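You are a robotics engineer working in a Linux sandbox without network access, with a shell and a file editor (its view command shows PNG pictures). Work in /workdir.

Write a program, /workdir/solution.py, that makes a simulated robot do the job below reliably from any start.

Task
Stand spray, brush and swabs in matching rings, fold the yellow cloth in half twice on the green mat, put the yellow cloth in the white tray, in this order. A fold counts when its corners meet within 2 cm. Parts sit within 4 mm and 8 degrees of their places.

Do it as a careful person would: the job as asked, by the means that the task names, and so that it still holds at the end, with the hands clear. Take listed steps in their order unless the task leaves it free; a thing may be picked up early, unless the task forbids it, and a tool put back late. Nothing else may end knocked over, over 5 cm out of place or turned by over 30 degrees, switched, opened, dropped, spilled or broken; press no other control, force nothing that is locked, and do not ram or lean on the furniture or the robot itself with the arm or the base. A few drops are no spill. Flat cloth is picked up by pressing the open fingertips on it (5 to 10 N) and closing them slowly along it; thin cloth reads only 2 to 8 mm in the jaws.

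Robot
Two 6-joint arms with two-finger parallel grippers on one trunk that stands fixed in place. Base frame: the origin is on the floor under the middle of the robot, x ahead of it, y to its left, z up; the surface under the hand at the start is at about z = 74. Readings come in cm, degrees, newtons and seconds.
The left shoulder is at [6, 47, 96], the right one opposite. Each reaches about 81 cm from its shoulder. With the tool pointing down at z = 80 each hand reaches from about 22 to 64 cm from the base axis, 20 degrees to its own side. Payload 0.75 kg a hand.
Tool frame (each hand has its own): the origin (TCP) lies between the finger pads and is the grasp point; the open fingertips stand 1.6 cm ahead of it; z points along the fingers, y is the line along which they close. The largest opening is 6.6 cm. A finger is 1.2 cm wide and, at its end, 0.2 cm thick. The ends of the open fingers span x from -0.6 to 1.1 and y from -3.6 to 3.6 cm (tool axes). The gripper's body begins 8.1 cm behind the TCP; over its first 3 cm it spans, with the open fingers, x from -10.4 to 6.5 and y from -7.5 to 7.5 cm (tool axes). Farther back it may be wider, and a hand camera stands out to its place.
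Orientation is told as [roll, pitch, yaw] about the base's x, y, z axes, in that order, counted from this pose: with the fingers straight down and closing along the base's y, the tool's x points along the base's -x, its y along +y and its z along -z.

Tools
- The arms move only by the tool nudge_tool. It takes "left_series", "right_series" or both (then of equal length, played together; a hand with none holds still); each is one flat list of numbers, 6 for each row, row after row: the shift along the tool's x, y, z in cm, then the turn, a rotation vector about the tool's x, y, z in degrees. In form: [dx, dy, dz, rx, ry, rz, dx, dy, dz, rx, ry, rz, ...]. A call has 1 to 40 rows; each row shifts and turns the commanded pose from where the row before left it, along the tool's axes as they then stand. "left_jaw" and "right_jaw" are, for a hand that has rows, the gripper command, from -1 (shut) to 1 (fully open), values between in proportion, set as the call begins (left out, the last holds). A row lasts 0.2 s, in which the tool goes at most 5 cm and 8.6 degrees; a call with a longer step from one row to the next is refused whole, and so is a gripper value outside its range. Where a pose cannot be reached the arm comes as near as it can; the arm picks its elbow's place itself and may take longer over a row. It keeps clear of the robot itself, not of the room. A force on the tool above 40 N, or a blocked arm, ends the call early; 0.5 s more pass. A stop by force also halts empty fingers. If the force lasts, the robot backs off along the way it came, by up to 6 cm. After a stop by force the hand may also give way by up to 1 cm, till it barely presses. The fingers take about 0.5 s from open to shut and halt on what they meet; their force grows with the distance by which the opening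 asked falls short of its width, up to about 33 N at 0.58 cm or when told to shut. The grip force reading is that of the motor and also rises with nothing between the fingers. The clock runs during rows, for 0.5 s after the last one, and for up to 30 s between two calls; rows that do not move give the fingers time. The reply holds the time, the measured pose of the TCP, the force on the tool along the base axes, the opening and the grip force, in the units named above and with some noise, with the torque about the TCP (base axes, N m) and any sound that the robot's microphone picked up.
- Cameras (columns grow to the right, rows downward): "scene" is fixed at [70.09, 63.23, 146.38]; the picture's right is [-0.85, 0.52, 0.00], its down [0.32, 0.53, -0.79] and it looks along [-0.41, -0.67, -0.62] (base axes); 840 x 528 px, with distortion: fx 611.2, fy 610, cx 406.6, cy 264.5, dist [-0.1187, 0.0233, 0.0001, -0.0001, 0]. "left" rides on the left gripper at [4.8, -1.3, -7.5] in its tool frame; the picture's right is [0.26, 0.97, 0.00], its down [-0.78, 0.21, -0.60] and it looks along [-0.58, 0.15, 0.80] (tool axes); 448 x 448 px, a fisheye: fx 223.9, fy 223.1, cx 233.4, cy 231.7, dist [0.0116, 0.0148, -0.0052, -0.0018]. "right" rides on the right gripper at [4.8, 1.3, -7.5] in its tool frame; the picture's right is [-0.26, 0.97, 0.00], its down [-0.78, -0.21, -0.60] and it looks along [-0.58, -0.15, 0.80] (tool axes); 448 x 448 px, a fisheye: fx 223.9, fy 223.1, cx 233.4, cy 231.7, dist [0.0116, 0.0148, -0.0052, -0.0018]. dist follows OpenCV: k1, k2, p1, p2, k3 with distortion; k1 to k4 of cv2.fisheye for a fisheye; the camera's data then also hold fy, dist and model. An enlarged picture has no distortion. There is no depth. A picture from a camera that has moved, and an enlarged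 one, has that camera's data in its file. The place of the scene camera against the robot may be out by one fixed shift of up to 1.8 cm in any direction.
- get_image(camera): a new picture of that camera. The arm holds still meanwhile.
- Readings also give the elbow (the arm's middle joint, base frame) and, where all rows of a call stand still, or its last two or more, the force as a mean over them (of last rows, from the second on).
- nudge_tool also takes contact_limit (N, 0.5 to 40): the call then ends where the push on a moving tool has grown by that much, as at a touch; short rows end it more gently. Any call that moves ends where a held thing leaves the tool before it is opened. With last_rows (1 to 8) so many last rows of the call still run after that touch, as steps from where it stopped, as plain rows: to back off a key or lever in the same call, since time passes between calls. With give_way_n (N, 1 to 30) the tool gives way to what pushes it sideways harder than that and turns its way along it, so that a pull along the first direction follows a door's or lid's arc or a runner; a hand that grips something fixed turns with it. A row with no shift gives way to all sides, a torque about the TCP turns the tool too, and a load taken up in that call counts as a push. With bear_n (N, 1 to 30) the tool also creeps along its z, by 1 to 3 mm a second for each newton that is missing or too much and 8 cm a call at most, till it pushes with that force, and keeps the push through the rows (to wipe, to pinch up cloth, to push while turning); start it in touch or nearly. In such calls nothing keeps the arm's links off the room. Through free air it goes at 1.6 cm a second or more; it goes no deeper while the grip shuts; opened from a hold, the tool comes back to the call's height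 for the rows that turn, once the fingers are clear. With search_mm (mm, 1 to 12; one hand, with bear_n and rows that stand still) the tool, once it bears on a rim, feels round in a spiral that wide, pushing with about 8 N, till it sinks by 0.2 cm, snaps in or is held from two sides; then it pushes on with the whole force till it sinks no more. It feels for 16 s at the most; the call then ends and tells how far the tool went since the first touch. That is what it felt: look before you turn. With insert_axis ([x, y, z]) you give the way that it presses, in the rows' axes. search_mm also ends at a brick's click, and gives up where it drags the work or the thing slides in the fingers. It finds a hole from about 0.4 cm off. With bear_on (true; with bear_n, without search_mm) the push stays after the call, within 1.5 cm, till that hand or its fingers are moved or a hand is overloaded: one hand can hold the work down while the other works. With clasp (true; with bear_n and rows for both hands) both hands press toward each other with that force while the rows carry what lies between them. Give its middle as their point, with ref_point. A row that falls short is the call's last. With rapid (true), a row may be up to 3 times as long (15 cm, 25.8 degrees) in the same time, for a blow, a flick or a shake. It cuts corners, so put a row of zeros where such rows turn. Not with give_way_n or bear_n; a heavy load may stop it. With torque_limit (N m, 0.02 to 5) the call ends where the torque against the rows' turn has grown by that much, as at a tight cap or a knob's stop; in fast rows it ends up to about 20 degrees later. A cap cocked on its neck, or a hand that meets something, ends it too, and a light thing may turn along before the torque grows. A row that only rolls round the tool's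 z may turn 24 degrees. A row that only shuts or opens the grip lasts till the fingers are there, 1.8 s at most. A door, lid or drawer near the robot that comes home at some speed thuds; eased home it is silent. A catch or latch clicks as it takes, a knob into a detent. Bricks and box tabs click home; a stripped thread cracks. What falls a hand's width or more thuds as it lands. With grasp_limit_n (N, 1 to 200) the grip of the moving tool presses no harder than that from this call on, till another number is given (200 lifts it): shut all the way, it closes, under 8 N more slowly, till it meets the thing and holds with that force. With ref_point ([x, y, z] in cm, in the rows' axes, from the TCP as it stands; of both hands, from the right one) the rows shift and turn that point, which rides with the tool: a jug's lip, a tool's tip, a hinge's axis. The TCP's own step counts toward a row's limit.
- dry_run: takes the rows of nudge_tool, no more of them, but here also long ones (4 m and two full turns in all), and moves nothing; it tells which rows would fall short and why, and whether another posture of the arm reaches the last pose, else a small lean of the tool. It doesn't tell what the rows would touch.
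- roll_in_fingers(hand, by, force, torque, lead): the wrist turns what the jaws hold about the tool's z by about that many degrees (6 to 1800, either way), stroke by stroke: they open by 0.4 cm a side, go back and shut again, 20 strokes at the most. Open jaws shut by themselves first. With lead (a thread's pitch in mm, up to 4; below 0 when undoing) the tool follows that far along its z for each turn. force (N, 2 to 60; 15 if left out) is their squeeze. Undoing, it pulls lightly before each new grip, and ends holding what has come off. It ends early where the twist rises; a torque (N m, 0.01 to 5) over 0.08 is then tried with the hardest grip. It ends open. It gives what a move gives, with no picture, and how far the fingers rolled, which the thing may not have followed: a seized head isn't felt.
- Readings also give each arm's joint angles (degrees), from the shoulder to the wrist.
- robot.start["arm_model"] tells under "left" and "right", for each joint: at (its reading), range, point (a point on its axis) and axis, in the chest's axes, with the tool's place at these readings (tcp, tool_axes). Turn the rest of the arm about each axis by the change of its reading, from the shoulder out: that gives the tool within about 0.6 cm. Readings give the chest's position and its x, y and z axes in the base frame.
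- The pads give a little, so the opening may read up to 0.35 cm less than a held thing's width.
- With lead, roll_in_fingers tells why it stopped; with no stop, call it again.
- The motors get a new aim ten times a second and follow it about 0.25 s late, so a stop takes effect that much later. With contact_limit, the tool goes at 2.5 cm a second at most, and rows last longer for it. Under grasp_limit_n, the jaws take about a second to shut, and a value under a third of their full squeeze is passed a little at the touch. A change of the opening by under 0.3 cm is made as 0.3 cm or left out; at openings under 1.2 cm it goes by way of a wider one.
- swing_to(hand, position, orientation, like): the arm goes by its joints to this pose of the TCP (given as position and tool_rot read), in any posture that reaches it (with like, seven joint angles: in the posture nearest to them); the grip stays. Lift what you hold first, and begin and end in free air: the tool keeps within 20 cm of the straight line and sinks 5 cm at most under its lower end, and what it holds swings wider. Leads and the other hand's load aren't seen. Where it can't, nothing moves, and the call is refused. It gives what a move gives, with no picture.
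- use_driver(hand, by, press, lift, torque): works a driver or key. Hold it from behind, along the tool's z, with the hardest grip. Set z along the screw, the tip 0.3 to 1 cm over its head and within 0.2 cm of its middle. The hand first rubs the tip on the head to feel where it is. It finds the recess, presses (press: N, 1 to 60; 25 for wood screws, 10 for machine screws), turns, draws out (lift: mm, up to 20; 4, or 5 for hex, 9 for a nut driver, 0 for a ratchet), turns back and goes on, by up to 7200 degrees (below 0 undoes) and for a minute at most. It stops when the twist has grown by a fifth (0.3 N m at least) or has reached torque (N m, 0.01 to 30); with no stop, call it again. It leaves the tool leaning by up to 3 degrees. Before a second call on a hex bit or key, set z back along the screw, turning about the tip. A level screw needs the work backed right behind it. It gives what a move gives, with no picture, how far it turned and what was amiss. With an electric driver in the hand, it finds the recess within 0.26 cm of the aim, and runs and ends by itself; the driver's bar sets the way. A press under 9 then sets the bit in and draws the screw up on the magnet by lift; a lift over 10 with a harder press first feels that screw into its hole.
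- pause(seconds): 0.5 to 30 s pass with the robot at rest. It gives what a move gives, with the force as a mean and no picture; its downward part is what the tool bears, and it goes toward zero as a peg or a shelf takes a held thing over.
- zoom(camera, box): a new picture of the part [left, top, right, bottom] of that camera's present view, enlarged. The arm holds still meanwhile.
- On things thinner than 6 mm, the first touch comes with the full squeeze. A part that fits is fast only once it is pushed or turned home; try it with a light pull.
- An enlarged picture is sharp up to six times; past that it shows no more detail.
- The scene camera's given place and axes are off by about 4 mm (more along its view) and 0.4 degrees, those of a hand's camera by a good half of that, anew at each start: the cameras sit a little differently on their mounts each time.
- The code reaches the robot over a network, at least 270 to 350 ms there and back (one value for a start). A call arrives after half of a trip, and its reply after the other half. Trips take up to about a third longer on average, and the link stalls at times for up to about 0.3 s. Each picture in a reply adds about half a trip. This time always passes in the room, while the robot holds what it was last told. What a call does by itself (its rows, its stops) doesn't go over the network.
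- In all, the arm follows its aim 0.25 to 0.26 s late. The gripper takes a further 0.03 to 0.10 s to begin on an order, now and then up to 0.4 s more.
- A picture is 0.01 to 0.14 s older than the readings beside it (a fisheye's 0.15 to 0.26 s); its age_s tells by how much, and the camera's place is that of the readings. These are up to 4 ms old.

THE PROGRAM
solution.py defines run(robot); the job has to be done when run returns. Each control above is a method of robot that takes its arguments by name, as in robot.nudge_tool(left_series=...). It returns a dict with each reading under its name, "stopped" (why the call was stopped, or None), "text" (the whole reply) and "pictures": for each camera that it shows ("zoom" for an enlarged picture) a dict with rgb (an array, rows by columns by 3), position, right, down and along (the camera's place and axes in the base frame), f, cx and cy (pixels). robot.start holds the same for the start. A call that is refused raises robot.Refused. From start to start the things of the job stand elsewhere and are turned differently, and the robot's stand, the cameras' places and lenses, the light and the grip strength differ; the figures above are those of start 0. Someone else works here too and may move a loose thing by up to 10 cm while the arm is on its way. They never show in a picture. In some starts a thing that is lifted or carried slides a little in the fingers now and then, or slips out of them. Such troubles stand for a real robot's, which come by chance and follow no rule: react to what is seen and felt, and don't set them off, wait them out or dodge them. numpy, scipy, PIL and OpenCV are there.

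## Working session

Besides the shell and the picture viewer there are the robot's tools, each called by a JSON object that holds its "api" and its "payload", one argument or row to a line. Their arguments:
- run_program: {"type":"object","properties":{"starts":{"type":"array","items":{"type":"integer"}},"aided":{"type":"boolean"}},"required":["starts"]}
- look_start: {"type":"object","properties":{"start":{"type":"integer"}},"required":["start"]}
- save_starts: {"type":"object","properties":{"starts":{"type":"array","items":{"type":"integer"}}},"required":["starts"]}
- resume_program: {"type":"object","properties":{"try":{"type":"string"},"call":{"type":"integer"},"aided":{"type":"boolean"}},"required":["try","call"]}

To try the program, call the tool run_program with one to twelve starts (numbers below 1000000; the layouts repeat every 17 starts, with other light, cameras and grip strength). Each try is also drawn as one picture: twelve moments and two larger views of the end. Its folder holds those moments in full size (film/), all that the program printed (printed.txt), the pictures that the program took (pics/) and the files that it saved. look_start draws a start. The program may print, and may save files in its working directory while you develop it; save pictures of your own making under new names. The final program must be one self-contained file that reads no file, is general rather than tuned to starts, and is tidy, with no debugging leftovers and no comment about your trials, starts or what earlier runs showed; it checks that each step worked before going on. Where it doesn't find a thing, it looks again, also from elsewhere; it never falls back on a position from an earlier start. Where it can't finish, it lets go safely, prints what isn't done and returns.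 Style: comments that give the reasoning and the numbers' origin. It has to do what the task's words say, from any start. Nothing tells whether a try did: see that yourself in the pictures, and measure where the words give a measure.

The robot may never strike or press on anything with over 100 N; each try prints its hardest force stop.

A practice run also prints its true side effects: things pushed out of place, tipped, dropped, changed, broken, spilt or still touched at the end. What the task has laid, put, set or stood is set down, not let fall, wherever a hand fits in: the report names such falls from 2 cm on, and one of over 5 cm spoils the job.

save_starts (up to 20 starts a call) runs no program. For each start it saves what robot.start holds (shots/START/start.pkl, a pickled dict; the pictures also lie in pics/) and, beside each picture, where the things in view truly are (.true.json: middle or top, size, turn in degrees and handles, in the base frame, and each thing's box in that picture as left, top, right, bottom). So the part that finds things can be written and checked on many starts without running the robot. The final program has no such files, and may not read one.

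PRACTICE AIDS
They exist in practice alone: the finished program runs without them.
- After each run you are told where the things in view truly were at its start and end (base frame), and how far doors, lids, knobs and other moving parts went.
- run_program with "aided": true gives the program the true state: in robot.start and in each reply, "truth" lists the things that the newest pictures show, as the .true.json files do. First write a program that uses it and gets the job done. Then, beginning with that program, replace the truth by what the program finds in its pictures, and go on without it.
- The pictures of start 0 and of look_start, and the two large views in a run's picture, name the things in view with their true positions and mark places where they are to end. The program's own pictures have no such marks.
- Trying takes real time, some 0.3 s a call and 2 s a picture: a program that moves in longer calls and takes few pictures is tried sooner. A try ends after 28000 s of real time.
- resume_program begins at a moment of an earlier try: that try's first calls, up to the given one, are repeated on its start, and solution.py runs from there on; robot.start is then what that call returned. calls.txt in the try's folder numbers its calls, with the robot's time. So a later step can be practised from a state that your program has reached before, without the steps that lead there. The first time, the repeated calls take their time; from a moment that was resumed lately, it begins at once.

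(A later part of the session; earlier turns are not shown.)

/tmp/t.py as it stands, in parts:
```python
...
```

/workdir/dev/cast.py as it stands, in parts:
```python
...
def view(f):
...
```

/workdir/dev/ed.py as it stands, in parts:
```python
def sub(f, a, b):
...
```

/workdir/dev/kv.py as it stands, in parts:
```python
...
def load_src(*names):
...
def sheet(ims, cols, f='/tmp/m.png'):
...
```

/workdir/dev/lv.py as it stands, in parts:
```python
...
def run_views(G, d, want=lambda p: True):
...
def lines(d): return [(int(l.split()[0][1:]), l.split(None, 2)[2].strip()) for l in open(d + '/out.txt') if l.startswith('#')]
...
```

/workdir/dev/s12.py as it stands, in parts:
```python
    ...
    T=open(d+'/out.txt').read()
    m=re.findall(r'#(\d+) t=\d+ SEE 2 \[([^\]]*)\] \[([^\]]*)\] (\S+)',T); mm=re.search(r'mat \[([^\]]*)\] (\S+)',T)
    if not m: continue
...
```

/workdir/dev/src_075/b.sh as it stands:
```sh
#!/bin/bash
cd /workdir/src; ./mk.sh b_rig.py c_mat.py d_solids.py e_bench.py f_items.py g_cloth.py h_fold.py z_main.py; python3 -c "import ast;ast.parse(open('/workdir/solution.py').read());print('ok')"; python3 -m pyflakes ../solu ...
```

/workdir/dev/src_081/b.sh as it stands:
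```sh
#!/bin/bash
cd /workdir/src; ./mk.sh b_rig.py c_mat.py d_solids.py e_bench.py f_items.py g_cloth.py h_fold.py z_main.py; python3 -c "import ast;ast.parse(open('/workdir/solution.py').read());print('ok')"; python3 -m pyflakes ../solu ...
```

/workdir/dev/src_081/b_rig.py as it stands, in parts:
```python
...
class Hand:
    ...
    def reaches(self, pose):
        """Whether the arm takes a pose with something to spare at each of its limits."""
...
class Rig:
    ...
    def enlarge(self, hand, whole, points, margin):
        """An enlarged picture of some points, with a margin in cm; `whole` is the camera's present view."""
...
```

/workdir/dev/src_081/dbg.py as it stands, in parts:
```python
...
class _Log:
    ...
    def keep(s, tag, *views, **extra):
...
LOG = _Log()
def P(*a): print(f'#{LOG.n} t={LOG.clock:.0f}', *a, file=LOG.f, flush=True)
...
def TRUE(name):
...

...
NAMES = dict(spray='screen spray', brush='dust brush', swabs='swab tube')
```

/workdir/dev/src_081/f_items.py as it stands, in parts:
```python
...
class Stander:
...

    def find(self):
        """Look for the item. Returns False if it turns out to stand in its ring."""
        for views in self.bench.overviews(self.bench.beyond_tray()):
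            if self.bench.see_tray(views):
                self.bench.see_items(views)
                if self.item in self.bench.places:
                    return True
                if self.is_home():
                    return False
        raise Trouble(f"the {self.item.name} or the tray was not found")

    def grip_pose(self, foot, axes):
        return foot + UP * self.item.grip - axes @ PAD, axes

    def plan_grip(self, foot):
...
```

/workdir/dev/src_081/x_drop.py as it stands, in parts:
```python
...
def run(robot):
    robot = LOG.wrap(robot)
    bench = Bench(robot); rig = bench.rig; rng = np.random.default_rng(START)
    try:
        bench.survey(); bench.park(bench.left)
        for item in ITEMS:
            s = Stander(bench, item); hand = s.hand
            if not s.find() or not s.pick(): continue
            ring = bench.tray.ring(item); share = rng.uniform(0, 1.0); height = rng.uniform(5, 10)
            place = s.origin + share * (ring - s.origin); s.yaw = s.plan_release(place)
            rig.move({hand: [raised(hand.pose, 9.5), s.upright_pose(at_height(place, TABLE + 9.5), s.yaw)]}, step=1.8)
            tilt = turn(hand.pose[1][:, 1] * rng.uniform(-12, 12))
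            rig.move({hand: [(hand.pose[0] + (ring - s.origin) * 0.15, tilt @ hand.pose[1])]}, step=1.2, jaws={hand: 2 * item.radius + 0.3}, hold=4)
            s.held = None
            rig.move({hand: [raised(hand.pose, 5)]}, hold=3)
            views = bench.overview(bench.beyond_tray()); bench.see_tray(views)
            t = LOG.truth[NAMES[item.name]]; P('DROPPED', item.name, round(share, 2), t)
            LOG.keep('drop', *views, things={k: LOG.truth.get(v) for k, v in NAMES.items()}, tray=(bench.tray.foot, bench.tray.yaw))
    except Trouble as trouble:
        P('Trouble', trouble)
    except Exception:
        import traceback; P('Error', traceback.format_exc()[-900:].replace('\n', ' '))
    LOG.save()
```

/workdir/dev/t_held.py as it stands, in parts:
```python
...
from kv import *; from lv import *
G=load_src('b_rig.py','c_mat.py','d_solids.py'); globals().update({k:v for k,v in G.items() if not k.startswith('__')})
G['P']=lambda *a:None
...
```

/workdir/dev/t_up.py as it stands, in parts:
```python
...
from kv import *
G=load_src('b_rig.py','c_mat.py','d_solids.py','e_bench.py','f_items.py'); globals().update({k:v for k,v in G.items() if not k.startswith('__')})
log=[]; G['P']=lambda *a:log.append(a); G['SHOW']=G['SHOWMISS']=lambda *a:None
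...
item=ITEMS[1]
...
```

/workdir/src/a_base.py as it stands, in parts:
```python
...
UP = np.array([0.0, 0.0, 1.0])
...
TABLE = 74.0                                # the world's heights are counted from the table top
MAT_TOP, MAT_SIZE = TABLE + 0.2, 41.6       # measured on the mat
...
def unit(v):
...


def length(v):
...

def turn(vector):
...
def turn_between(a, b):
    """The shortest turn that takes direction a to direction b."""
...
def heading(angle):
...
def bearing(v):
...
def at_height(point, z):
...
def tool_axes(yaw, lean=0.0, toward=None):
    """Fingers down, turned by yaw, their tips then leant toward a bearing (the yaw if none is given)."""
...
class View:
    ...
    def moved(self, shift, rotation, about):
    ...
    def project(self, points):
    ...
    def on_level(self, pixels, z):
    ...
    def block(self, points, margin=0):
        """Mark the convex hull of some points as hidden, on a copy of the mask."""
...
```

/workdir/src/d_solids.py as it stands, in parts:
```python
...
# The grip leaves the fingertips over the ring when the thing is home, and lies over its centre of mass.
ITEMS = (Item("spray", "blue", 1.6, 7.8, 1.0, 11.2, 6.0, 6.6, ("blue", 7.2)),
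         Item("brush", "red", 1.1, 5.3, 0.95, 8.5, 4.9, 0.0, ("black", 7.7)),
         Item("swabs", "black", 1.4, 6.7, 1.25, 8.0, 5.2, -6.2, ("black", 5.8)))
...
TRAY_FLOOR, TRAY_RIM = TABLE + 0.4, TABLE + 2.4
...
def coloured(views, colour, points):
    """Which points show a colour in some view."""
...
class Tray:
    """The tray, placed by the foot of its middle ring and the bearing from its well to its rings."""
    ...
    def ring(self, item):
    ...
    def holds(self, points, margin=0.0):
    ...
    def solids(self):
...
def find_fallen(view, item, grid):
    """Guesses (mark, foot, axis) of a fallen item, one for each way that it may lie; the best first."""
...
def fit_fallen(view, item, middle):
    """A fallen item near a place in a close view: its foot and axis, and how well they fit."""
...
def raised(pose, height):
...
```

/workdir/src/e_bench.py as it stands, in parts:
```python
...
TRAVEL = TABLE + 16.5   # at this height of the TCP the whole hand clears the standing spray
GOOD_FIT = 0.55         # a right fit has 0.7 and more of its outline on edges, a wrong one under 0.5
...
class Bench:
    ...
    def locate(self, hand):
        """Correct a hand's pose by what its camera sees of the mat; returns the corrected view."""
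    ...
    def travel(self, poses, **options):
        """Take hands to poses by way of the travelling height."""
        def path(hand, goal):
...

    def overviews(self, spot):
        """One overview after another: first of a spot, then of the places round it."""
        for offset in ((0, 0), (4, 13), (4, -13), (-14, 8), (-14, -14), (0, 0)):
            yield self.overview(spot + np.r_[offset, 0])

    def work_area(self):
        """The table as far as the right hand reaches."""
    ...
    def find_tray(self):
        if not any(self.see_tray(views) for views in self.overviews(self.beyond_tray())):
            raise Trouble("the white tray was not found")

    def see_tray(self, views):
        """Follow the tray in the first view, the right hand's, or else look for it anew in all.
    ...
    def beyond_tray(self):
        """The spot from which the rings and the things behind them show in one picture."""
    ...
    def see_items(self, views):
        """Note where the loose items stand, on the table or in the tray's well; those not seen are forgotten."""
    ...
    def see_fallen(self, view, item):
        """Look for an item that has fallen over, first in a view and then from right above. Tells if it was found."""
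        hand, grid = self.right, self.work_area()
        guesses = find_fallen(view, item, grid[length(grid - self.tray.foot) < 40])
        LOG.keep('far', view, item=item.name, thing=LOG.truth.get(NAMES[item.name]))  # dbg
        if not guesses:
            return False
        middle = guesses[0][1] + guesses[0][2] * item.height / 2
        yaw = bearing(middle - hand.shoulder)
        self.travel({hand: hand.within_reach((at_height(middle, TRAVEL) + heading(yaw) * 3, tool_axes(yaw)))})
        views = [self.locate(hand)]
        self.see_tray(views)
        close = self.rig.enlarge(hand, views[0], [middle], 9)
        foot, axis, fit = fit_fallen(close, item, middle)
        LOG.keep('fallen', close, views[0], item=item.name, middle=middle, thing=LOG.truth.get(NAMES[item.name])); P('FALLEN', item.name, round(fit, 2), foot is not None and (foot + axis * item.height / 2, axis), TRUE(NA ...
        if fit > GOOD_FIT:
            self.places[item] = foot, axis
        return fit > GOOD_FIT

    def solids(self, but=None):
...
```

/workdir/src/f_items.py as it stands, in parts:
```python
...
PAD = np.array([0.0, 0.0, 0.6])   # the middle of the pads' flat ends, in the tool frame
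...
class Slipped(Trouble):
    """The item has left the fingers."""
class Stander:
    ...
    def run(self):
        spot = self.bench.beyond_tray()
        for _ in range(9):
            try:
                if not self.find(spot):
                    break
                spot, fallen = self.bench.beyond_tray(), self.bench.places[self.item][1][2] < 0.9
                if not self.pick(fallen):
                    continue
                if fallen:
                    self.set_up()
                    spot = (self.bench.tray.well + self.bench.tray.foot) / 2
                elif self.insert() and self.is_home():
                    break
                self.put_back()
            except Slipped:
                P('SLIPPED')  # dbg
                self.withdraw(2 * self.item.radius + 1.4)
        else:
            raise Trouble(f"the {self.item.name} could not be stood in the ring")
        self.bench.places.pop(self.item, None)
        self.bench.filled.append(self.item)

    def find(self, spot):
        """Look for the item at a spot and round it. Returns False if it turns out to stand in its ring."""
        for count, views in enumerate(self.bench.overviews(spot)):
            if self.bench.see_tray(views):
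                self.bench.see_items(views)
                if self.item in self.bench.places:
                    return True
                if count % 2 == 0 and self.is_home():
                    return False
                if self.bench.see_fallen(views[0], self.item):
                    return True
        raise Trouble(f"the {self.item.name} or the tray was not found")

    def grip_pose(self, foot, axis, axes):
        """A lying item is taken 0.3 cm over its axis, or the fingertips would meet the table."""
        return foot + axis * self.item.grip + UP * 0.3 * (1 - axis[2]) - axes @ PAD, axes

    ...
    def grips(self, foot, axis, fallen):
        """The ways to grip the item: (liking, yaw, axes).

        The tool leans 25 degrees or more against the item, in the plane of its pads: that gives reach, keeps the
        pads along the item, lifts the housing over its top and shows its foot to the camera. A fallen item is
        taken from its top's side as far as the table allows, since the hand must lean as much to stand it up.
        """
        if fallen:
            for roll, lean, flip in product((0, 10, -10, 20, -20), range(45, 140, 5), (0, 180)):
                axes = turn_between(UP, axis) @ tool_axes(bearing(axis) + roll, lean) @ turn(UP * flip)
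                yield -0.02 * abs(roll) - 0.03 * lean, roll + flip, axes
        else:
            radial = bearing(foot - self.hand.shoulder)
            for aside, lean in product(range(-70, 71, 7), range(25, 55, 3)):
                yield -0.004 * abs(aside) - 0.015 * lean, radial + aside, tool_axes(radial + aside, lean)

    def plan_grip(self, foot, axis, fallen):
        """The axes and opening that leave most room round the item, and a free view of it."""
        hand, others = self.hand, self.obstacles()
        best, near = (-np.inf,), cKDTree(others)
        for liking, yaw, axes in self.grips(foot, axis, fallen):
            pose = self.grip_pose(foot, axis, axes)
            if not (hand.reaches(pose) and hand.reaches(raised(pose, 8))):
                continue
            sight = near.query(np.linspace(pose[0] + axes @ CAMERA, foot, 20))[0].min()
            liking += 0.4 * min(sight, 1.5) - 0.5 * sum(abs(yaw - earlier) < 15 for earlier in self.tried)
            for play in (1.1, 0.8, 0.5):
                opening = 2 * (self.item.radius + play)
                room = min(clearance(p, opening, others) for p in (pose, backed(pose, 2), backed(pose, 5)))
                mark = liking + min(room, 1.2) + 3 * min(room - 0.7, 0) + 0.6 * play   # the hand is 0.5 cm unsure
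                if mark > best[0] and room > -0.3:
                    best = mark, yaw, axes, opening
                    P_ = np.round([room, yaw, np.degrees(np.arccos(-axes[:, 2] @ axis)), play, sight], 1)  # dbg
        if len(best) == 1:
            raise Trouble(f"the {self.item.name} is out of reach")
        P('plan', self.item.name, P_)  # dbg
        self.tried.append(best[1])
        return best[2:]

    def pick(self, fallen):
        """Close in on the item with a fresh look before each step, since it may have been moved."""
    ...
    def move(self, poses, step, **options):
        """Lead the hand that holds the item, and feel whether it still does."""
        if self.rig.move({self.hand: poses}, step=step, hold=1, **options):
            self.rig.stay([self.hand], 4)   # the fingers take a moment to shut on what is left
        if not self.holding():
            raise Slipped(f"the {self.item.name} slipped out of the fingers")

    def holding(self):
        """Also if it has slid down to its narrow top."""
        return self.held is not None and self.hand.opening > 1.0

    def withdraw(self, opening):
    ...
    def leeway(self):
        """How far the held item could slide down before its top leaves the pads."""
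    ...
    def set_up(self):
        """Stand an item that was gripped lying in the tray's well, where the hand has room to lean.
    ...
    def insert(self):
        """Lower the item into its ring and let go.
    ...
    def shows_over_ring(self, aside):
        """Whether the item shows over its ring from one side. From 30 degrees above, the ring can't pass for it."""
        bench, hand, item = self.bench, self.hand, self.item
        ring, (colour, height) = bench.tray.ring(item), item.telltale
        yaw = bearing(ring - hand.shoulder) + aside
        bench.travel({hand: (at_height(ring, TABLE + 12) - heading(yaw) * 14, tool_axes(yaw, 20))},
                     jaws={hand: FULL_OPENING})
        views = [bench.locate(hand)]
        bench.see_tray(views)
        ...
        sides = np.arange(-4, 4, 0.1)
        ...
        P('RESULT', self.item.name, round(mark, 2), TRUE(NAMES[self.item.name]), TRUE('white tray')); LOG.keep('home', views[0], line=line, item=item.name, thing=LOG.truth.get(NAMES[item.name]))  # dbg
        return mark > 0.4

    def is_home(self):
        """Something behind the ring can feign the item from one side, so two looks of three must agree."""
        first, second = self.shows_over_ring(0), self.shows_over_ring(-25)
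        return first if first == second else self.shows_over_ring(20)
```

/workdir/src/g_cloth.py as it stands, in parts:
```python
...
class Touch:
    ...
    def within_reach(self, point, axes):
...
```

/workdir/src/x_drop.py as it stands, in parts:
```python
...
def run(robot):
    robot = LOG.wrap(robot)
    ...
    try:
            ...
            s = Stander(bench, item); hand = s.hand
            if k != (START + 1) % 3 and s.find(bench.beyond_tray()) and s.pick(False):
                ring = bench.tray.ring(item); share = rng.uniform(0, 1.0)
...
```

```bash
cd /workdir; grep "RESULT" runs/0{76,77,78,79,80,81}_*/out.txt | awk '$5<0.65' | cut -c6-130; echo; grep -h RESULT runs/082_*/out.txt | awk '$5>0.3 && $5<0.7 {print $4,$5,$6,$7,$8,$9}' | sort -k2 -n | paste - - -; grep " found " runs/0[5-7]*/out.txt runs/08[01]*/out.txt | awk '{s=$0; sub(/.*\] [12] /,"",s); split(s,a," "); if (a[1]<0.76) print}' | cut -c6-130
```

```text
076_start100054/out.txt:#60 t=100 RESULT brush 0.6 ([52.1, -25.3, 78.6], 0) ([41.8, -25.0, 75.7], 0)
076_start100054/out.txt:#62 t=106 RESULT brush 0.6 ([52.1, -25.3, 78.6], 0) ([41.8, -25.0, 75.7], 0)
076_start100054/out.txt:#227 t=387 RESULT brush 0.6 ([52.1, -25.3, 78.6], 0) ([41.9, -25.0, 75.7], 0)
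076_start100054/out.txt:#229 t=393 RESULT brush 0.6 ([52.1, -25.3, 78.6], 0) ([41.9, -25.0, 75.7], 0)
076_start100055/out.txt:#62 t=99 RESULT brush 0.6 ([52.1, -25.3, 78.6], 0) ([41.8, -25.0, 75.7], 0)
076_start100055/out.txt:#64 t=106 RESULT brush 0.6 ([52.1, -25.3, 78.6], 0) ([41.8, -25.0, 75.7], 0)
080_start100061/out.txt:#62 t=105 RESULT brush 0.6 ([51.9, -25.3, 78.6], 0) ([41.8, -25.0, 75.7], 0)
080_start100061/out.txt:#64 t=112 RESULT brush 0.6 ([51.9, -25.3, 78.6], 0) ([41.8, -25.0, 75.7], 0)
080_start100061/out.txt:#244 t=420 RESULT brush 0.6 ([52.0, -25.3, 78.6], 0) ([41.9, -25.0, 75.7], 0)
080_start100061/out.txt:#246 t=424 RESULT brush 0.6 ([52.0, -25.3, 78.6], 0) ([41.9, -25.0, 75.7], 0)
080_start100063/out.txt:#11 t=16 RESULT spray 0.0 ([67.2, -24.4, 79.6], 0) ([41.8, -25.0, 75.7], 0)
080_start100063/out.txt:#13 t=23 RESULT spray 0.0 ([67.2, -24.4, 79.6], 0) ([41.8, -25.0, 75.7], 0)
080_start100063/out.txt:#39 t=71 RESULT spray 0.6 ([52.0, -18.6, 80.0], 0) ([41.8, -25.0, 75.7], 0)
080_start100063/out.txt:#67 t=124 RESULT brush 0.6 ([51.9, -25.3, 78.6], 0) ([41.8, -25.0, 75.7], 0)
080_start100063/out.txt:#69 t=131 RESULT brush 0.6 ([51.9, -25.3, 78.6], 0) ([41.8, -25.0, 75.7], 0)
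080_start100063/out.txt:#98 t=182 RESULT swabs 0.2 ([60.8, -29.6, 75.4], 90) ([41.8, -25.0, 75.7], 0)
080_start100063/out.txt:#100 t=187 RESULT swabs 0.6 ([60.8, -29.6, 75.4], 90) ([41.8, -25.0, 75.7], 0)
080_start100063/out.txt:#252 t=466 RESULT spray 0.27 ([52.1, -18.5, 80.0], 0) ([41.9, -24.9, 75.7], 0)
080_start100063/out.txt:#254 t=472 RESULT spray 0.53 ([52.1, -18.5, 80.0], 0) ([41.9, -24.9, 75.7], 0)
080_start100063/out.txt:#256 t=479 RESULT brush 0.6 ([52.0, -25.2, 78.6], 0) ([41.9, -24.9, 75.7], 0)
080_start100063/out.txt:#258 t=485 RESULT brush 0.6 ([52.0, -25.2, 78.6], 0) ([41.9, -24.9, 75.7], 0)
080_start100063/out.txt:#262 t=494 RESULT swabs 0.2 ([60.8, -29.6, 75.4], 90) ([41.9, -24.9, 75.7], 0)
080_start100063/out.txt:#264 t=499 RESULT swabs 0.6 ([60.8, -29.6, 75.4], 90) ([41.9, -24.9, 75.7], 0)
080_start100067/out.txt:#60 t=109 RESULT brush 0.6 ([52.0, -35.3, 78.6], 0) ([41.8, -35.0, 75.7], 0)
080_start100067/out.txt:#62 t=114 RESULT brush 0.6 ([52.0, -35.3, 78.6], 0) ([41.8, -35.0, 75.7], 0)
080_start100067/out.txt:#222 t=402 RESULT brush 0.6 ([52.0, -35.3, 78.6], 0) ([41.8, -35.0, 75.7], 0)
080_start100067/out.txt:#224 t=407 RESULT brush 0.6 ([52.0, -35.3, 78.6], 0) ([41.8, -35.0, 75.7], 0)
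080_start100070/out.txt:#62 t=112 RESULT brush 0.6 ([52.1, -25.2, 78.6], 0) ([41.8, -25.0, 75.7], 0)
080_start100070/out.txt:#220 t=392 RESULT spray 0.6 ([52.1, -18.6, 80.0], 0) ([41.8, -25.0, 75.7], 0)
080_start100070/out.txt:#222 t=398 RESULT brush 0.6 ([52.1, -25.2, 78.6], 0) ([41.8, -25.0, 75.7], 0)
080_start100070/out.txt:#224 t=404 RESULT brush 0.6 ([52.1, -25.2, 78.6], 0) ([41.8, -25.0, 75.7], 0)
080_start100073/out.txt:#69 t=108 RESULT brush 0.6 ([52.0, -25.3, 78.6], 0) ([41.8, -25.0, 75.7], 0)
080_start100073/out.txt:#230 t=382 RESULT brush 0.6 ([52.2, -25.3, 78.6], 0) ([42.1, -24.9, 75.7], 0)
080_start100073/out.txt:#232 t=388 RESULT brush 0.6 ([52.2, -25.3, 78.6], 0) ([42.1, -24.9, 75.7], 0)
080_start100075/out.txt:#60 t=104 RESULT brush 0.4 ([51.9, -25.1, 78.6], 0) ([41.8, -25.0, 75.7], 0)
080_start100075/out.txt:#62 t=111 RESULT brush 0.6 ([51.9, -25.1, 78.6], 0) ([41.8, -25.0, 75.7], 0)
080_start100075/out.txt:#219 t=392 RESULT brush 0.4 ([51.9, -25.1, 78.6], 0) ([41.8, -25.0, 75.7], 0)
080_start100075/out.txt:#221 t=398 RESULT brush 0.47 ([51.9, -25.1, 78.6], 0) ([41.8, -25.0, 75.7], 0)
080_start100077/out.txt:#60 t=105 RESULT brush 0.6 ([51.9, -35.3, 78.6], 0) ([41.8, -35.0, 75.7], 0)
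080_start100077/out.txt:#62 t=110 RESULT brush 0.6 ([51.9, -35.3, 78.6], 0) ([41.8, -35.0, 75.7], 0)
080_start100077/out.txt:#239 t=434 RESULT brush 0.6 ([51.9, -35.3, 78.6], 0) ([41.8, -35.0, 75.7], 0)
080_start100077/out.txt:#241 t=440 RESULT brush 0.6 ([51.9, -35.3, 78.6], 0) ([41.8, -35.0, 75.7], 0)
080_start100078/out.txt:#60 t=108 RESULT brush 0.6 ([51.9, -25.3, 78.6], 0) ([41.8, -25.0, 75.7], 0)
080_start100078/out.txt:#62 t=114 RESULT brush 0.6 ([51.9, -25.3, 78.6], 0) ([41.8, -25.0, 75.7], 0)
080_start100078/out.txt:#218 t=402 RESULT brush 0.6 ([51.9, -25.3, 78.6], 0) ([41.8, -25.0, 75.7], 0)
080_start100078/out.txt:#220 t=408 RESULT brush 0.6 ([51.9, -25.3, 78.6], 0) ([41.8, -25.0, 75.7], 0)
080_start100079/out.txt:#60 t=113 RESULT brush 0.6 ([51.8, -25.4, 78.6], 0) ([41.7, -25.1, 75.7], 0)
080_start100079/out.txt:#62 t=120 RESULT brush 0.6 ([51.8, -25.4, 78.6], 0) ([41.7, -25.1, 75.7], 0)
080_start100079/out.txt:#240 t=442 RESULT brush 0.6 ([51.9, -25.4, 78.6], 0) ([41.8, -25.1, 75.7], 0)
080_start100079/out.txt:#242 t=448 RESULT brush 0.6 ([51.9, -25.4, 78.6], 0) ([41.8, -25.1, 75.7], 0)
080_start100080/out.txt:#60 t=102 RESULT brush 0.4 ([51.8, -25.3, 78.6], 0) ([41.7, -25.1, 75.7], 0)
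080_start100080/out.txt:#62 t=108 RESULT brush 0.6 ([51.8, -25.3, 78.6], 0) ([41.7, -25.1, 75.7], 0)
080_start100080/out.txt:#214 t=371 RESULT spray 0.6 ([51.9, -18.9, 80.0], 0) ([41.7, -25.1, 75.7], 0)
080_start100080/out.txt:#218 t=383 RESULT brush 0.47 ([51.8, -25.3, 78.6], 0) ([41.7, -25.1, 75.7], 0)
080_start100080/out.txt:#220 t=389 RESULT brush 0.47 ([51.8, -25.3, 78.6], 0) ([41.7, -25.1, 75.7], 0)
080_start100081/out.txt:#35 t=61 RESULT spray 0.6 ([52.0, -28.5, 80.0], 0) ([41.8, -35.0, 75.7], 0)
080_start100081/out.txt:#61 t=106 RESULT brush 0.6 ([51.9, -35.3, 78.6], 0) ([41.8, -35.0, 75.7], 0)
080_start100081/out.txt:#63 t=111 RESULT brush 0.6 ([51.9, -35.3, 78.6], 0) ([41.8, -35.0, 75.7], 0)
080_start100081/out.txt:#275 t=467 RESULT spray 0.33 ([52.0, -28.5, 80.0], 0) ([41.8, -35.0, 75.7], 0)
080_start100081/out.txt:#277 t=473 RESULT spray 0.47 ([52.0, -28.5, 80.0], 0) ([41.8, -35.0, 75.7], 0)
080_start100081/out.txt:#279 t=480 RESULT brush 0.6 ([51.9, -35.3, 78.6], 0) ([41.8, -35.0, 75.7], 0)
080_start100081/out.txt:#281 t=484 RESULT brush 0.6 ([51.9, -35.3, 78.6], 0) ([41.8, -35.0, 75.7], 0)
080_start100083/out.txt:#63 t=114 RESULT brush 0.6 ([52.0, -30.3, 78.6], 0) ([41.8, -30.0, 75.7], 0)

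spray 0.32 ([63.8, -39.1, 82.5], 30)	spray 0.32 ([63.8, -39.1, 82.5], 30)	spray 0.32 ([63.8, -39.1, 82.5], 30)
spray 0.33 ([63.8, -39.1, 82.5], 30)	spray 0.33 ([64.0, -39.5, 82.0], 34)	spray 0.35 ([63.8, -39.1, 82.5], 30)
spray 0.35 ([63.8, -39.1, 82.5], 30)	spray 0.35 ([63.8, -39.1, 82.5], 30)	spray 0.35 ([63.8, -39.1, 82.5], 30)
spray 0.36 ([63.8, -39.1, 82.5], 30)	spray 0.36 ([63.8, -39.1, 82.5], 30)	spray 0.36 ([63.8, -39.1, 82.5], 30)
spray 0.36 ([64.0, -39.5, 82.0], 34)	spray 0.37 ([63.8, -39.1, 82.5], 30)	spray 0.37 ([63.8, -39.1, 82.5], 30)
brush 0.38 ([35.7, -29.9, 75.5], 90)	spray 0.38 ([64.0, -39.8, 82.0], 35)	brush 0.39 ([52.0, -25.1, 78.6], 0)
spray 0.4 ([63.8, -39.1, 82.5], 30)	spray 0.4 ([65.9, -29.7, 75.6], 90)	spray 0.42 ([63.8, -39.1, 82.5], 30)
spray 0.42 ([63.8, -39.1, 82.5], 30)	spray 0.42 ([63.8, -39.1, 82.5], 30)	spray 0.42 ([64.0, -39.8, 82.0], 35)
spray 0.42 ([65.9, -29.7, 75.6], 90)	spray 0.44 ([63.8, -39.1, 82.5], 30)	spray 0.44 ([63.8, -39.1, 82.5], 30)
brush 0.52 ([35.7, -29.9, 75.5], 90)	spray 0.55 ([65.9, -29.7, 75.6], 90)	spray 0.57 ([65.9, -29.7, 75.6], 90)
spray 0.67 ([52.0, -18.5, 80.0], 0)		
064_start100016/out.txt:#9 t=10 found spray [ 73.31 -23.73  73.9 ] 2 0.74 ([72.9, -24.1, 79.6], 0)
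064_start100023/out.txt:#9 t=13 found spray [ 67.2  -30.57  74.  ] 2 0.63 ([67.5, -30.7, 79.6], 0)
064_start100026/out.txt:#9 t=11 found spray [ 65.04 -42.39  74.02] 2 0.73 ([65.6, -42.1, 79.6], 0)
067_start100017/out.txt:#9 t=12 found spray [ 62.13 -24.33  73.77] 2 0.74 ([61.7, -24.2, 79.6], 0)
070_start100027/out.txt:#9 t=13 found brush [ 66.33 -20.51  74.08] 2 0.64 ([66.1, -20.1, 78.2], 0)
071_start1500/out.txt:#25 t=36 found spray [ 59.2  -40.06  73.99] 1 0.36 ([59.0, -39.5, 76.6], 79)
071_start1500/out.txt:#41 t=62 found brush [ 70.97 -26.47  74.07] 2 0.5 ([69.6, -26.2, 75.1], 90)
071_start1500/out.txt:#41 t=62 found spray [ 59.22 -40.03  74.  ] 1 0.42 ([59.0, -39.5, 76.6], 79)
071_start1501/out.txt:#12 t=16 found spray [ 73.18 -23.82  73.71] 2 0.72 ([72.9, -24.1, 79.6], 0)
071_start1501/out.txt:#28 t=44 found spray [ 59.86 -25.87  73.94] 1 0.58 ([61.6, -26.1, 75.6], 90)
071_start1501/out.txt:#44 t=73 found spray [ 66.37 -27.42  74.05] 2 0.44 ([61.6, -26.1, 75.6], 90)
071_start1501/out.txt:#44 t=73 found brush [ 58.47 -40.74  74.03] 2 0.54 ([60.6, -39.5, 75.1], 90)
071_start1501/out.txt:#44 t=73 found swabs [ 61.33 -41.44  73.92] 2 0.48 ([61.7, -41.7, 78.0], 0)
071_start1501/out.txt:#44 t=73 found spray [ 66.37 -27.42  74.05] 1 0.44 ([61.6, -26.1, 75.6], 90)
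071_start1501/out.txt:#44 t=73 found brush [ 58.31 -40.91  73.97] 1 0.42 ([60.6, -39.5, 75.1], 90)
071_start1503/out.txt:#25 t=38 found spray [56.93 -5.05 74.01] 2 0.3 ([52.8, -3.9, 75.9], 90)
071_start1503/out.txt:#41 t=65 found spray [56.75 -5.12 74.04] 2 0.27 ([52.8, -3.9, 75.9], 90)
071_start1504/out.txt:#41 t=68 found brush [ 55.59 -25.78  73.98] 1 0.38 ([51.2, -26.0, 78.5], 90)
071_start1505/out.txt:#25 t=38 found spray [44.47 -3.35 74.08] 2 0.43 ([48.2, -4.3, 75.9], 90)
071_start1505/out.txt:#41 t=65 found spray [44.45 -3.23 74.1 ] 2 0.39 ([48.2, -4.3, 75.9], 90)
072_start100027/out.txt:#9 t=13 found brush [ 66.25 -20.54  74.07] 2 0.62 ([66.1, -20.1, 78.2], 0)
073_start100040/out.txt:#9 t=10 found spray [ 67.76 -30.31  73.95] 2 0.68 ([67.5, -30.7, 79.6], 0)
073_start100042/out.txt:#9 t=12 found swabs [ 68.3  -30.38  73.9 ] 2 0.48 ([58.9, -28.6, 78.0], 0)
073_start100042/out.txt:#48 t=79 found swabs [ 68.1  -30.88  74.01] 2 0.46 ([58.9, -28.6, 78.0], 0)
073_start100042/out.txt:#78 t=133 found swabs [ 21.61 -39.    74.  ] 2 0.0 ([58.9, -28.6, 78.0], 0)
073_start100044/out.txt:#9 t=11 found brush [ 66.36 -20.01  73.95] 2 0.4 ([66.1, -20.2, 78.2], 0)
073_start100044/out.txt:#9 t=11 found brush [ 66.53 -20.17  73.94] 1 0.54 ([66.1, -20.2, 78.2], 0)
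073_start100046/out.txt:#9 t=10 found spray [ 66.88 -24.63  73.94] 2 0.7 ([67.2, -24.4, 79.6], 0)
073_start100050/out.txt:#143 t=252 found spray [ 72.42 -23.95  73.99] 2 0.75 ([72.6, -24.0, 79.6], 0)
074_start100040/out.txt:#9 t=10 found spray [ 67.88 -30.35  73.92] 2 0.64 ([67.5, -30.7, 79.6], 0)
075_start100053/out.txt:#37 t=63 found swabs [ 72.28 -20.77  74.02] 2 0.5 ([63.7, -17.4, 78.0], 0)
075_start100053/out.txt:#65 t=115 found swabs [36.39  4.99 74.  ] 2 0.0 ([63.7, -17.4, 78.0], 0)
075_start100057/out.txt:#9 t=12 found spray [ 67.84 -30.08  74.  ] 2 0.69 ([67.5, -30.7, 79.6], 0)
075_start100057/out.txt:#9 t=12 found swabs [ 21.6  -16.21  74.  ] 2 0.0 ([62.9, -17.7, 78.0], 0)
075_start100057/out.txt:#37 t=66 found swabs [ 21.6  -16.21  74.  ] 2 0.0 ([62.9, -17.7, 78.0], 0)
075_start100057/out.txt:#65 t=114 found swabs [ 21.6  -16.21  74.  ] 2 0.0 ([62.9, -17.7, 78.0], 0)
080_start100061/out.txt:#9 t=11 found brush [ 66.58 -20.32  73.89] 2 0.74 ([66.1, -20.2, 78.2], 0)
080_start100063/out.txt:#9 t=11 found spray [ 66.59 -24.82  73.95] 2 0.54 ([67.2, -24.4, 79.6], 0)
080_start100063/out.txt:#94 t=172 found swabs [ 45.19 -54.19  74.  ] 2 0.0 ([60.8, -29.6, 75.4], 90)
080_start100063/out.txt:#94 t=172 found swabs [ 58.32 -28.21  73.97] 1 0.38 ([60.8, -29.6, 75.4], 90)
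080_start100078/out.txt:#9 t=13 found brush [ 66.39 -20.06  73.89] 2 0.72 ([66.1, -20.2, 78.2], 0)
```

```bash
cd /workdir; ls runs/*/keep_*_home.pkl | cut -d/ -f2 | cut -d_ -f1 | uniq -c; grep -h RESULT runs/082_*/out.txt | awk '$9=="0)" {print $4,$5,$6,$7}' | awk '$3 ~ /\[5[12]/' | sort -k2 -n | head -20 | paste - - - -; grep "RESULT brush 0.39" runs/082_*/out.txt | cut -c1-100
```

```text
    149 082
brush 0.39 ([52.0, -25.1,	spray 0.67 ([52.0, -18.5,	brush 0.73 ([52.1, -35.2,	spray 0.74 ([52.0, -18.5,
brush 0.81 ([51.9, -35.2,	brush 0.81 ([52.1, -25.1,	brush 0.81 ([52.1, -35.2,	spray 0.83 ([51.9, -28.6,
spray 0.83 ([52.0, -18.5,	brush 0.85 ([51.9, -35.2,	brush 0.85 ([52.0, -25.1,	brush 0.88 ([52.0, -25.1,
brush 0.88 ([52.1, -25.1,	spray 0.88 ([52.1, -18.6,	spray 0.92 ([51.9, -28.6,	spray 0.92 ([52.0, -18.5,
spray 0.96 ([52.1, -18.6,	swabs 1.0 ([52.0, -41.2,	swabs 1.0 ([52.0, -41.2,	swabs 1.0 ([52.1, -31.4,
runs/082_start1510/out.txt:#320 t=727 RESULT brush 0.39 ([52.0, -25.1, 78.6], 0) ([41.8, -25.0, 75.7
```

```bash
cd /workdir; cat > dev/t_home.py <<'E'
import sys,time; sys.path.insert(0,'dev')
from kv import *; from lv import *
G=load_src('b_rig.py','c_mat.py','d_solids.py'); globals().update({k:v for k,v in G.items() if not k.startswith('__')})
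G['P']=lambda *a:None
res=[];ims=[]
for d in sum((runs(r) for r in sys.argv[1:]),[]):
    L=lines(d); R={n:l for n,l in L if l.startswith('RESULT')}; T={n:l for n,l in L if re.match(r'tray \d',l)}; LO={n:l for n,l in L if l.startswith('locate')}
    filled=[]
    for v,p in run_views(G,d,lambda p:p['n'] in R and p['n'] in T):
        n=p['n']; item=[i for i in ITEMS if i.name==R[n].split()[1]][0]; about=p['pose'][0]
        tr=vec(R[n][R[n].index('('):]); true=abs(tr[0]-52)<1.5 and ', 0) (' in R[n]
        s,r=[np.array([float(x) for x in t.split()]) for t in re.findall(r'\[([^\]]*)\]',LO[n])]
        if int(LO[n].split()[-1])>=60: v=v.moved(s,turn(r),about); about=about+s
        foot=np.r_[vec(T[n]),TRAY_FLOOR]; yaw=float(T[n].split(']')[1].split()[0]); z=float(T[n].split('hand')[1].split()[0]); t=vec(T[n].split('hand')[1])
        v=v.moved(UP*z,turn([*t,0]),about); tray=Tray(foot,yaw,[])
        yaw=bearing(p['pose'][1][:,1])-90
        (colour,height)=item.telltale
        sides = np.arange(-4, 4, 0.1)
        line = tray.ring(item) - heading(yaw) * item.radius + np.outer(sides, heading(yaw + 90))
        shares = coloured([v], colour, line[:, None] + np.outer([height - 0.5, height, height + 0.5], UP)).mean(1)
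        mark = max(shares[off < -0.3].mean() - shares[(off > 0.3) & (off < 1.2)].mean() for off in (np.abs(sides - middle) - item.radius for middle in np.arange(-1, 1.1, 0.2)))
        res.append((item.name,true,round(mark,2)))
        if (true and mark<0.62) or (not true and mark>.3):
            u=v.project(tray.ring(item)+UP*5).astype(int); m=v.rgb.copy()
            for q in v.project(line[::8]+UP*height).astype(int): m[q[1],q[0]]=(255,255,0)
            m=cv2.resize(m[max(u[1]-60,0):u[1]+60,u[0]-60:u[0]+60],(240,240)); cv2.putText(m,f'{d[-6:]} {n} {item.name} {true:d} {mark:.2f}',(2,12),0,.42,(255,255,0)); ims.append(m)
for k in ('spray','brush','swabs'):
    a=sorted(m for n,t,m in res if n==k and t); print(k,len(a),np.array(a[:12]),'false',np.array(sorted(m for n,t,m in res if n==k and not t)[-5:]))
sheet(ims[:18],6)
E
python3 dev/t_home.py 080 073 075
```

```text
spray 124 [0.08 0.28 0.33 0.37 0.47 0.5  0.55 0.59 0.59 0.6  0.6  0.62] false [0. 0.]
brush 124 [0.38 0.47 0.53 0.64 0.66 0.67 0.72 0.74 0.75 0.75 0.75 0.75] false []
swabs 120 [0.92 0.97 1.   1.   1.   1.   1.   1.   1.   1.   1.   1.  ] false [0.12 0.44 0.5  0.57 0.63]
```

View /tmp/m.png

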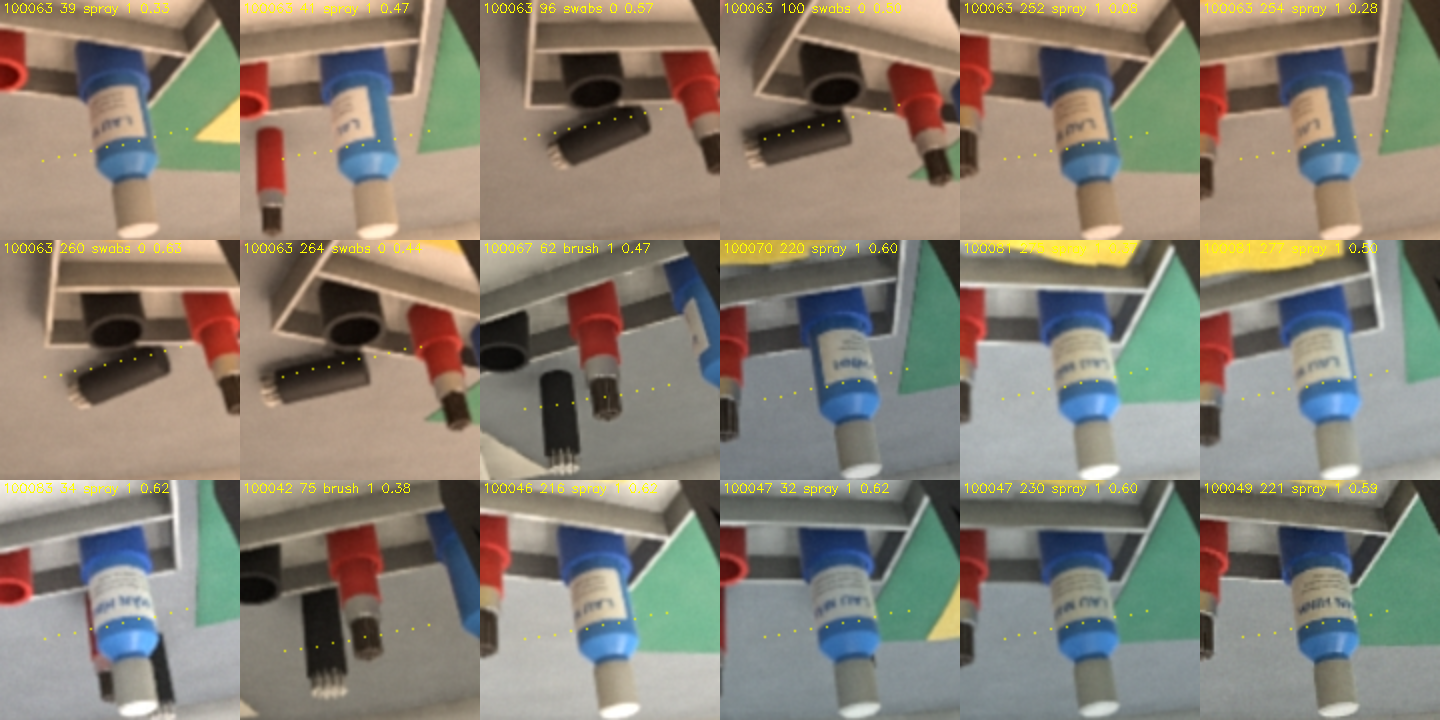

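```bash
cd /workdir; sed -e 's/(colour,height)=item.telltale/(colour,height)=item.telltale; height=float(os.environ["H"]) if item.name=="spray" else height/' dev/t_home.py > /tmp/t.py; for h in 7.7 8.0; do H=$h python3 /tmp/t.py 080 073 075 | head -1; done
```

```text
spray 124 [0.24 0.44 0.51 0.62 0.71 0.83 0.87 0.87 0.87 0.88 0.88 0.88] false [0. 0.]
spray 124 [0.31 0.54 0.58 0.62 0.88 0.88 0.88 0.88 0.88 0.88 0.9  0.91] false [0. 0.]
```

```bash
cd /workdir/src; python3 - <<'E'
import sys; sys.path.insert(0,'../dev')
from ed import sub
sub('d_solids.py','("blue", 7.2)','("blue", 8.0)')
# slide to the cap
sub('f_items.py','''            raise Slipped(f"the {self.item.name} slipped out of the fingers")
''','''            raise Slipped(f"the {self.item.name} slipped out of the fingers")
        if self.hand.opening < 2 * self.item.radius - 0.7 and self.leeway() > 2.5:
            # It has slid down till the fingers caught its narrow top, about 1 cm from the end.
            self.held = self.held[0] - self.held[1] * (self.leeway() - 1), self.held[1]
            P('SLID TO CAP')  # dbg
''')
sub('f_items.py','''        spot = self.bench.beyond_tray()
        for _ in range(9):
            try:
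                if not self.find(spot):
                    break
                spot, fallen = self.bench.beyond_tray(), self.bench.places[self.item][1][2] < 0.9
                if not self.pick(fallen):
                    continue
                if fallen:
                    self.set_up()
                    spot = (self.bench.tray.well + self.bench.tray.foot) / 2
''','''        for _ in range(9):
            try:
                if not self.find():
                    break
                fallen = self.bench.places[self.item][1][2] < 0.9
                if not self.pick(fallen):
                    continue
                if fallen:
                    self.set_up()
''')
sub('f_items.py','''    def find(self, spot):
        """Look for the item at a spot and round it. Returns False if it turns out to stand in its ring."""
        for count, views in enumerate(self.bench.overviews(spot)):
            if self.bench.see_tray(views):
                self.bench.see_items(views)
                if self.item in self.bench.places:
                    return True
                if count % 2 == 0 and self.is_home():
                    return False
                if self.bench.see_fallen(views[0], self.item):
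                    return True
''','''    def find(self):
        """Look for the item, standing or fallen. Returns False if it turns out to stand in its ring."""
        bench = self.bench
        for count, views in enumerate(bench.overviews()):
            if bench.see_tray(views):
                bench.see_items(views)
                # Seen end on, a fallen item can pass for a standing one; so after a failed try both are looked for.
                if self.tried or self.item not in bench.places:
                    bench.see_fallen(views[0], self.item)
                if self.item in bench.places:
                    return True
                if count % 2 and self.is_home(0.7):   # lying right behind its ring, it reaches 0.6
                    return False
''')
sub('f_items.py','''        """Whether the item shows over its ring from one side. From 30 degrees above, the ring can't pass for it."""''',
'''        """How well the item shows over its ring from one side, 0 to 1. From 30 degrees above, the ring can't pass for it."""''')
sub('f_items.py','''        return mark > 0.4

    def is_home(self):
        """Something behind the ring can feign the item from one side, so two looks of three must agree."""
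        first, second = self.shows_over_ring(0), self.shows_over_ring(-25)
        return first if first == second else self.shows_over_ring(20)''','''        return mark

    def is_home(self, least=0.35):
        """Something behind the ring can feign or blur the item from one side, so two looks of three must agree."""
        first, second = self.shows_over_ring(0) > least, self.shows_over_ring(-25) > least
        return first if first == second else self.shows_over_ring(20) > least''')
sub('e_bench.py','''    def overviews(self, spot):
        """One overview after another: first of a spot, then of the places round it."""
        for offset in ((0, 0), (4, 13), (4, -13), (-14, 8), (-14, -14), (0, 0)):
''','''    def overviews(self):
        """One overview after another: of the place beyond the tray, of its well, and of the places round them."""
        spot = self.beyond_tray()
        for offset in ((0, 0), (-16, 0), (4, 13), (4, -13), (-14, 14), (-14, -14), (0, 0)):
''')
sub('e_bench.py','self.overviews(self.beyond_tray())','self.overviews()')
sub('e_bench.py','''        """Look for an item that has fallen over, first in a view and then from right above. Tells if it was found."""
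        hand, grid = self.right, self.work_area()
        guesses = find_fallen(view, item, grid[length(grid - self.tray.foot) < 40])
        LOG.keep('far', view, item=item.name, thing=LOG.truth.get(NAMES[item.name]))  # dbg
        if not guesses:
            return False
        middle = guesses[0][1] + guesses[0][2] * item.height / 2
        yaw = bearing(middle - hand.shoulder)
        self.travel({hand: hand.within_reach((at_height(middle, TRAVEL) + heading(yaw) * 3, tool_axes(yaw)))})
        views = [self.locate(hand)]
        self.see_tray(views)
        close = self.rig.enlarge(hand, views[0], [middle], 9)
        foot, axis, fit = fit_fallen(close, item, middle)
        LOG.keep('fallen', close, views[0], item=item.name, middle=middle, thing=LOG.truth.get(NAMES[item.name])); P('FALLEN', item.name, round(fit, 2), foot is not None and (foot + axis * item.height / 2, axis), TRUE(NAMES[item.name]))  # dbg
        if fit > GOOD_FIT:
            self.places[item] = foot, axis
        return fit > GOOD_FIT
''','''        """Note where an item lies if it has fallen over: it is sought in a view, and measured from right above."""
        hand, grid = self.right, self.work_area()
        for solid in self.tray.solids():   # the rings have the items' colours
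            view.block(solid)
        guesses = find_fallen(view, item, grid[length(grid - self.tray.foot) < 40])
        LOG.keep('far', view, item=item.name, thing=LOG.truth.get(NAMES[item.name]))  # dbg
        if guesses:
            middle = guesses[0][1] + guesses[0][2] * item.height / 2
            yaw = bearing(middle - hand.shoulder)
            self.travel({hand: hand.within_reach((at_height(middle, TRAVEL) + heading(yaw) * 3, tool_axes(yaw)))})
            views = [self.locate(hand)]
            self.see_tray(views)
            close = self.rig.enlarge(hand, views[0], [middle], 9)
            foot, axis, fit = fit_fallen(close, item, middle)
            LOG.keep('fallen', close, views[0], item=item.name, middle=middle, thing=LOG.truth.get(NAMES[item.name])); P('FALLEN', item.name, round(fit, 2), foot is not None and (foot + axis * item.height / 2, axis), TRUE(NAMES[item.name]))  # dbg
            if fit > 0.78:   # a ring or a standing item reaches 0.72
                self.places[item] = self.grounded(close, item, foot, axis)

    def grounded(self, view, item, foot, axis):
        """A view tells a fallen item's height only to 1 cm: one that seems to lie about flat is laid flat."""
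        ends = foot + np.outer([0, item.body], axis)
        flat = item.radius + (TRAY_FLOOR if self.tray.holds(ends[0]) else MAT_TOP if self.mat.holds(ends[0]) else TABLE)
        if ends[:, 2].max() > flat + 1.2:
            return foot, axis
        foot, top = view.on_level(view.project(ends), flat)
        return (foot + top - unit(top - foot) * item.body) / 2, unit(top - foot)
''')
sub('f_items.py','''            if fallen:
                axis, axes = seen, turn_between(axis, seen) @ axes
''','''            if fallen:
                foot, seen = self.bench.grounded(view, item, foot, seen)
                axis, axes = seen, turn_between(axis, seen) @ axes
''')
sub('f_items.py','product((0, 10, -10, 20, -20), range(45, 140, 5), (0, 180))','product((0, 10, -10, 20, -20, 30, -30), range(45, 140, 5), (0, 180))')
sub('f_items.py','hand.reaches(raised(pose, 8))):\n                continue','hand.reaches(raised(pose, 3 if fallen else 8))):\n                continue')
sub('x_drop.py','s.find(bench.beyond_tray())','s.find()')
E
grep -n "grip_pose" f_items.py; sed -n 1,40p ../dev/t_up.py
```

```text
57:    def grip_pose(self, foot, axis, axes):
85:            pose = self.grip_pose(foot, axis, axes)
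108:        self.bench.travel({hand: backed(self.grip_pose(foot, axis, axes), 9)}, jaws={hand: opening})
122:            pose = backed(self.grip_pose(foot, axis, axes), back)
import sys,time; sys.path.insert(0,'dev')
from kv import *
G=load_src('b_rig.py','c_mat.py','d_solids.py','e_bench.py','f_items.py'); globals().update({k:v for k,v in G.items() if not k.startswith('__')})
log=[]; G['P']=lambda *a:log.append(a); G['SHOW']=G['SHOWMISS']=lambda *a:None
st=pickle.load(open(sorted(glob.glob('shots/*/start.pkl'))[0],'rb'))
class R: start=st
b=Bench(R); b.tray=Tray(np.array([52,-28,74.4]),0,[ITEMS[0]]); b.travel=lambda *a,**k:None
item=ITEMS[1]
for p in ([62,-30],[70,-26],[60,-40],[50,-5],list(b.tray.well[:2])):
  row=[]
  for psi in range(0,360,45):
    s=Stander(b,item); axis=heading(psi); foot=np.r_[p,74+item.radius+0.4*(p[0]<45)]-axis*item.height/2; s.move=s.set_down=lambda *a,**k:None
    try: axes,op=s.plan_grip(foot,axis,True)
    except Trouble: row.append('--'); continue
    pl=log[-1][2]; s.hand.pose=s.grip_pose(foot,axis,axes); s.hand.opening=2.2; s.held=s.in_hand(foot,axis); s.set_up(); row.append(f'{psi}:{pl[1]:.0f}/{pl[2]:.0f}/{pl[0]}>{log[-1][1]}/{log[-1][2]}')
  print(p,*row)
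s=Stander(b,item); s.plan_grip(b.tray.well,UP,False); print(log[-1])
```

```bash
cd /workdir/src; python3 - <<'E'
import sys; sys.path.insert(0,'../dev')
from ed import sub
sub('f_items.py','''        """A lying item is taken 0.3 cm over its axis, or the fingertips would meet the table."""
        return foot + axis * self.item.grip + UP * 0.3 * (1 - axis[2]) - axes @ PAD, axes''','''        """A lying item is taken a little over its axis, or the lower fingertip would meet the table."""
        return foot + axis * self.item.grip + UP * (0.3 + abs(axes[2, 1])) * (1 - axis[2]) - axes @ PAD, axes''')
E
./b.sh; cd ..; python3 dev/t_up.py; cat dev/sum.py | head -50
```

```text
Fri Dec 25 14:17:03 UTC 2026
ok
python3.13: No module named pyflakes
[62, -30] 0:0/90/5.6>-1.2/-260 45:0/90/4.2>-1.2/-60 90:0/85/3.4>-0.6/-40 135:180/75/2.0>-2.9/-40 180:0/70/1.4>-0.1/-50 225:0/60/1.2>1.2/-40 270:180/45/1.7>3.7/90 315:20/65/4.0>0.6/-50
[70, -26] 0:0/120/4.3>-inf/-130 45:0/120/4.3>-inf/-130 90:-30/85/2.2>-0.6/-50 135:-20/55/1.3>1.9/-50 180:180/50/1.7>2.6/-90 225:180/45/1.8>3.7/-90 270:210/50/1.6>2.6/-90 315:30/90/5.6>-1.2/-40
[60, -40] 0:0/80/4.9>-0.2/-40 45:0/75/2.9>-0.4/-40 90:180/60/1.1>0.3/90 135:0/65/1.3>0.7/-50 180:0/65/1.5>0.7/-50 225:180/45/1.7>3.7/-90 270:180/45/1.8>3.7/90 315:10/65/4.4>0.6/-50
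[50, -5] 0:10/90/5.7>-1.2/-80 45:0/100/6.7>-2.9/-40 90:-20/80/6.6>-0.3/-230 135:160/45/1.2>3.8/90 180:180/45/1.8>3.7/-90 225:180/60/4.0>0.3/-90 270:180/60/1.3>0.3/90 315:10/65/2.3>0.6/-50
[np.float64(39.199999999999996), np.float64(-27.8)] 0:180/60/1.6>0.3/-90 45:-20/60/1.4>1.3/-50 90:0/50/1.5>2.6/-230 135:180/55/1.7>1.4/-80 180:0/50/1.5>2.6/-230 225:170/55/1.4>1.4/90 270:0/50/1.5>2.6/-230 315:180/55/1.7>1.4/80
('plan', 'brush', array([ 6.6, -5. , 25. ,  1.1,  6.8]))
import glob,re,sys,numpy as np
for r in sys.argv[1:]:
  for d in sorted(glob.glob(f'runs/{r}_start*'),key=lambda d:int(d.split('start')[1])):
    T=open(d+'/out.txt').read(); f=lambda p:re.findall(p,T); arr=lambda s:np.array(s.split(),float)
    nips=' '.join(f"{h}{b}{'E' if float(g)<0.12 else ''}" for h,b,g in f(r'NIP (\w)\w+ \S+ (\S+) (\S+)'))
    L=[arr(x) for x in f(r'lips \w+ \[([^\]]*)\]')]
    q='q%s/%s>%s,%s/%s,%s n%d'%(L[0][1],L[1][1],*L[-2],*L[-1],len(f('DRAG1'))) if len(L)>1 else ''
    S=' '.join('S%s:%s,%s'%(x[0],*arr(x[1])) for x in f(r'SHEAR \((\S+),[^\[]*\[([^\]]*)\]'))
    pre=T.split('GRIPPED')[0]; M=re.findall(r'TOP .* max (\S+)',pre)
    print(d.split('start')[1],nips,'|',q,'|',S,'| M',*M[-2:],'E%d'%len(re.findall('EVEN',pre)),'| G',*f(r'GRIPPED .* max (\S+)'),'T',*f(r'TRAY .* max (\S+)'),*re.findall(r'TOP .* max (\S+)',T[len(pre):])[-1:],'reach'*('out of reach' in T),'STUCK'*('STUCK' in T),*[x[:50] for x in f(r'(?:Trouble|Error) (.*)')])
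```

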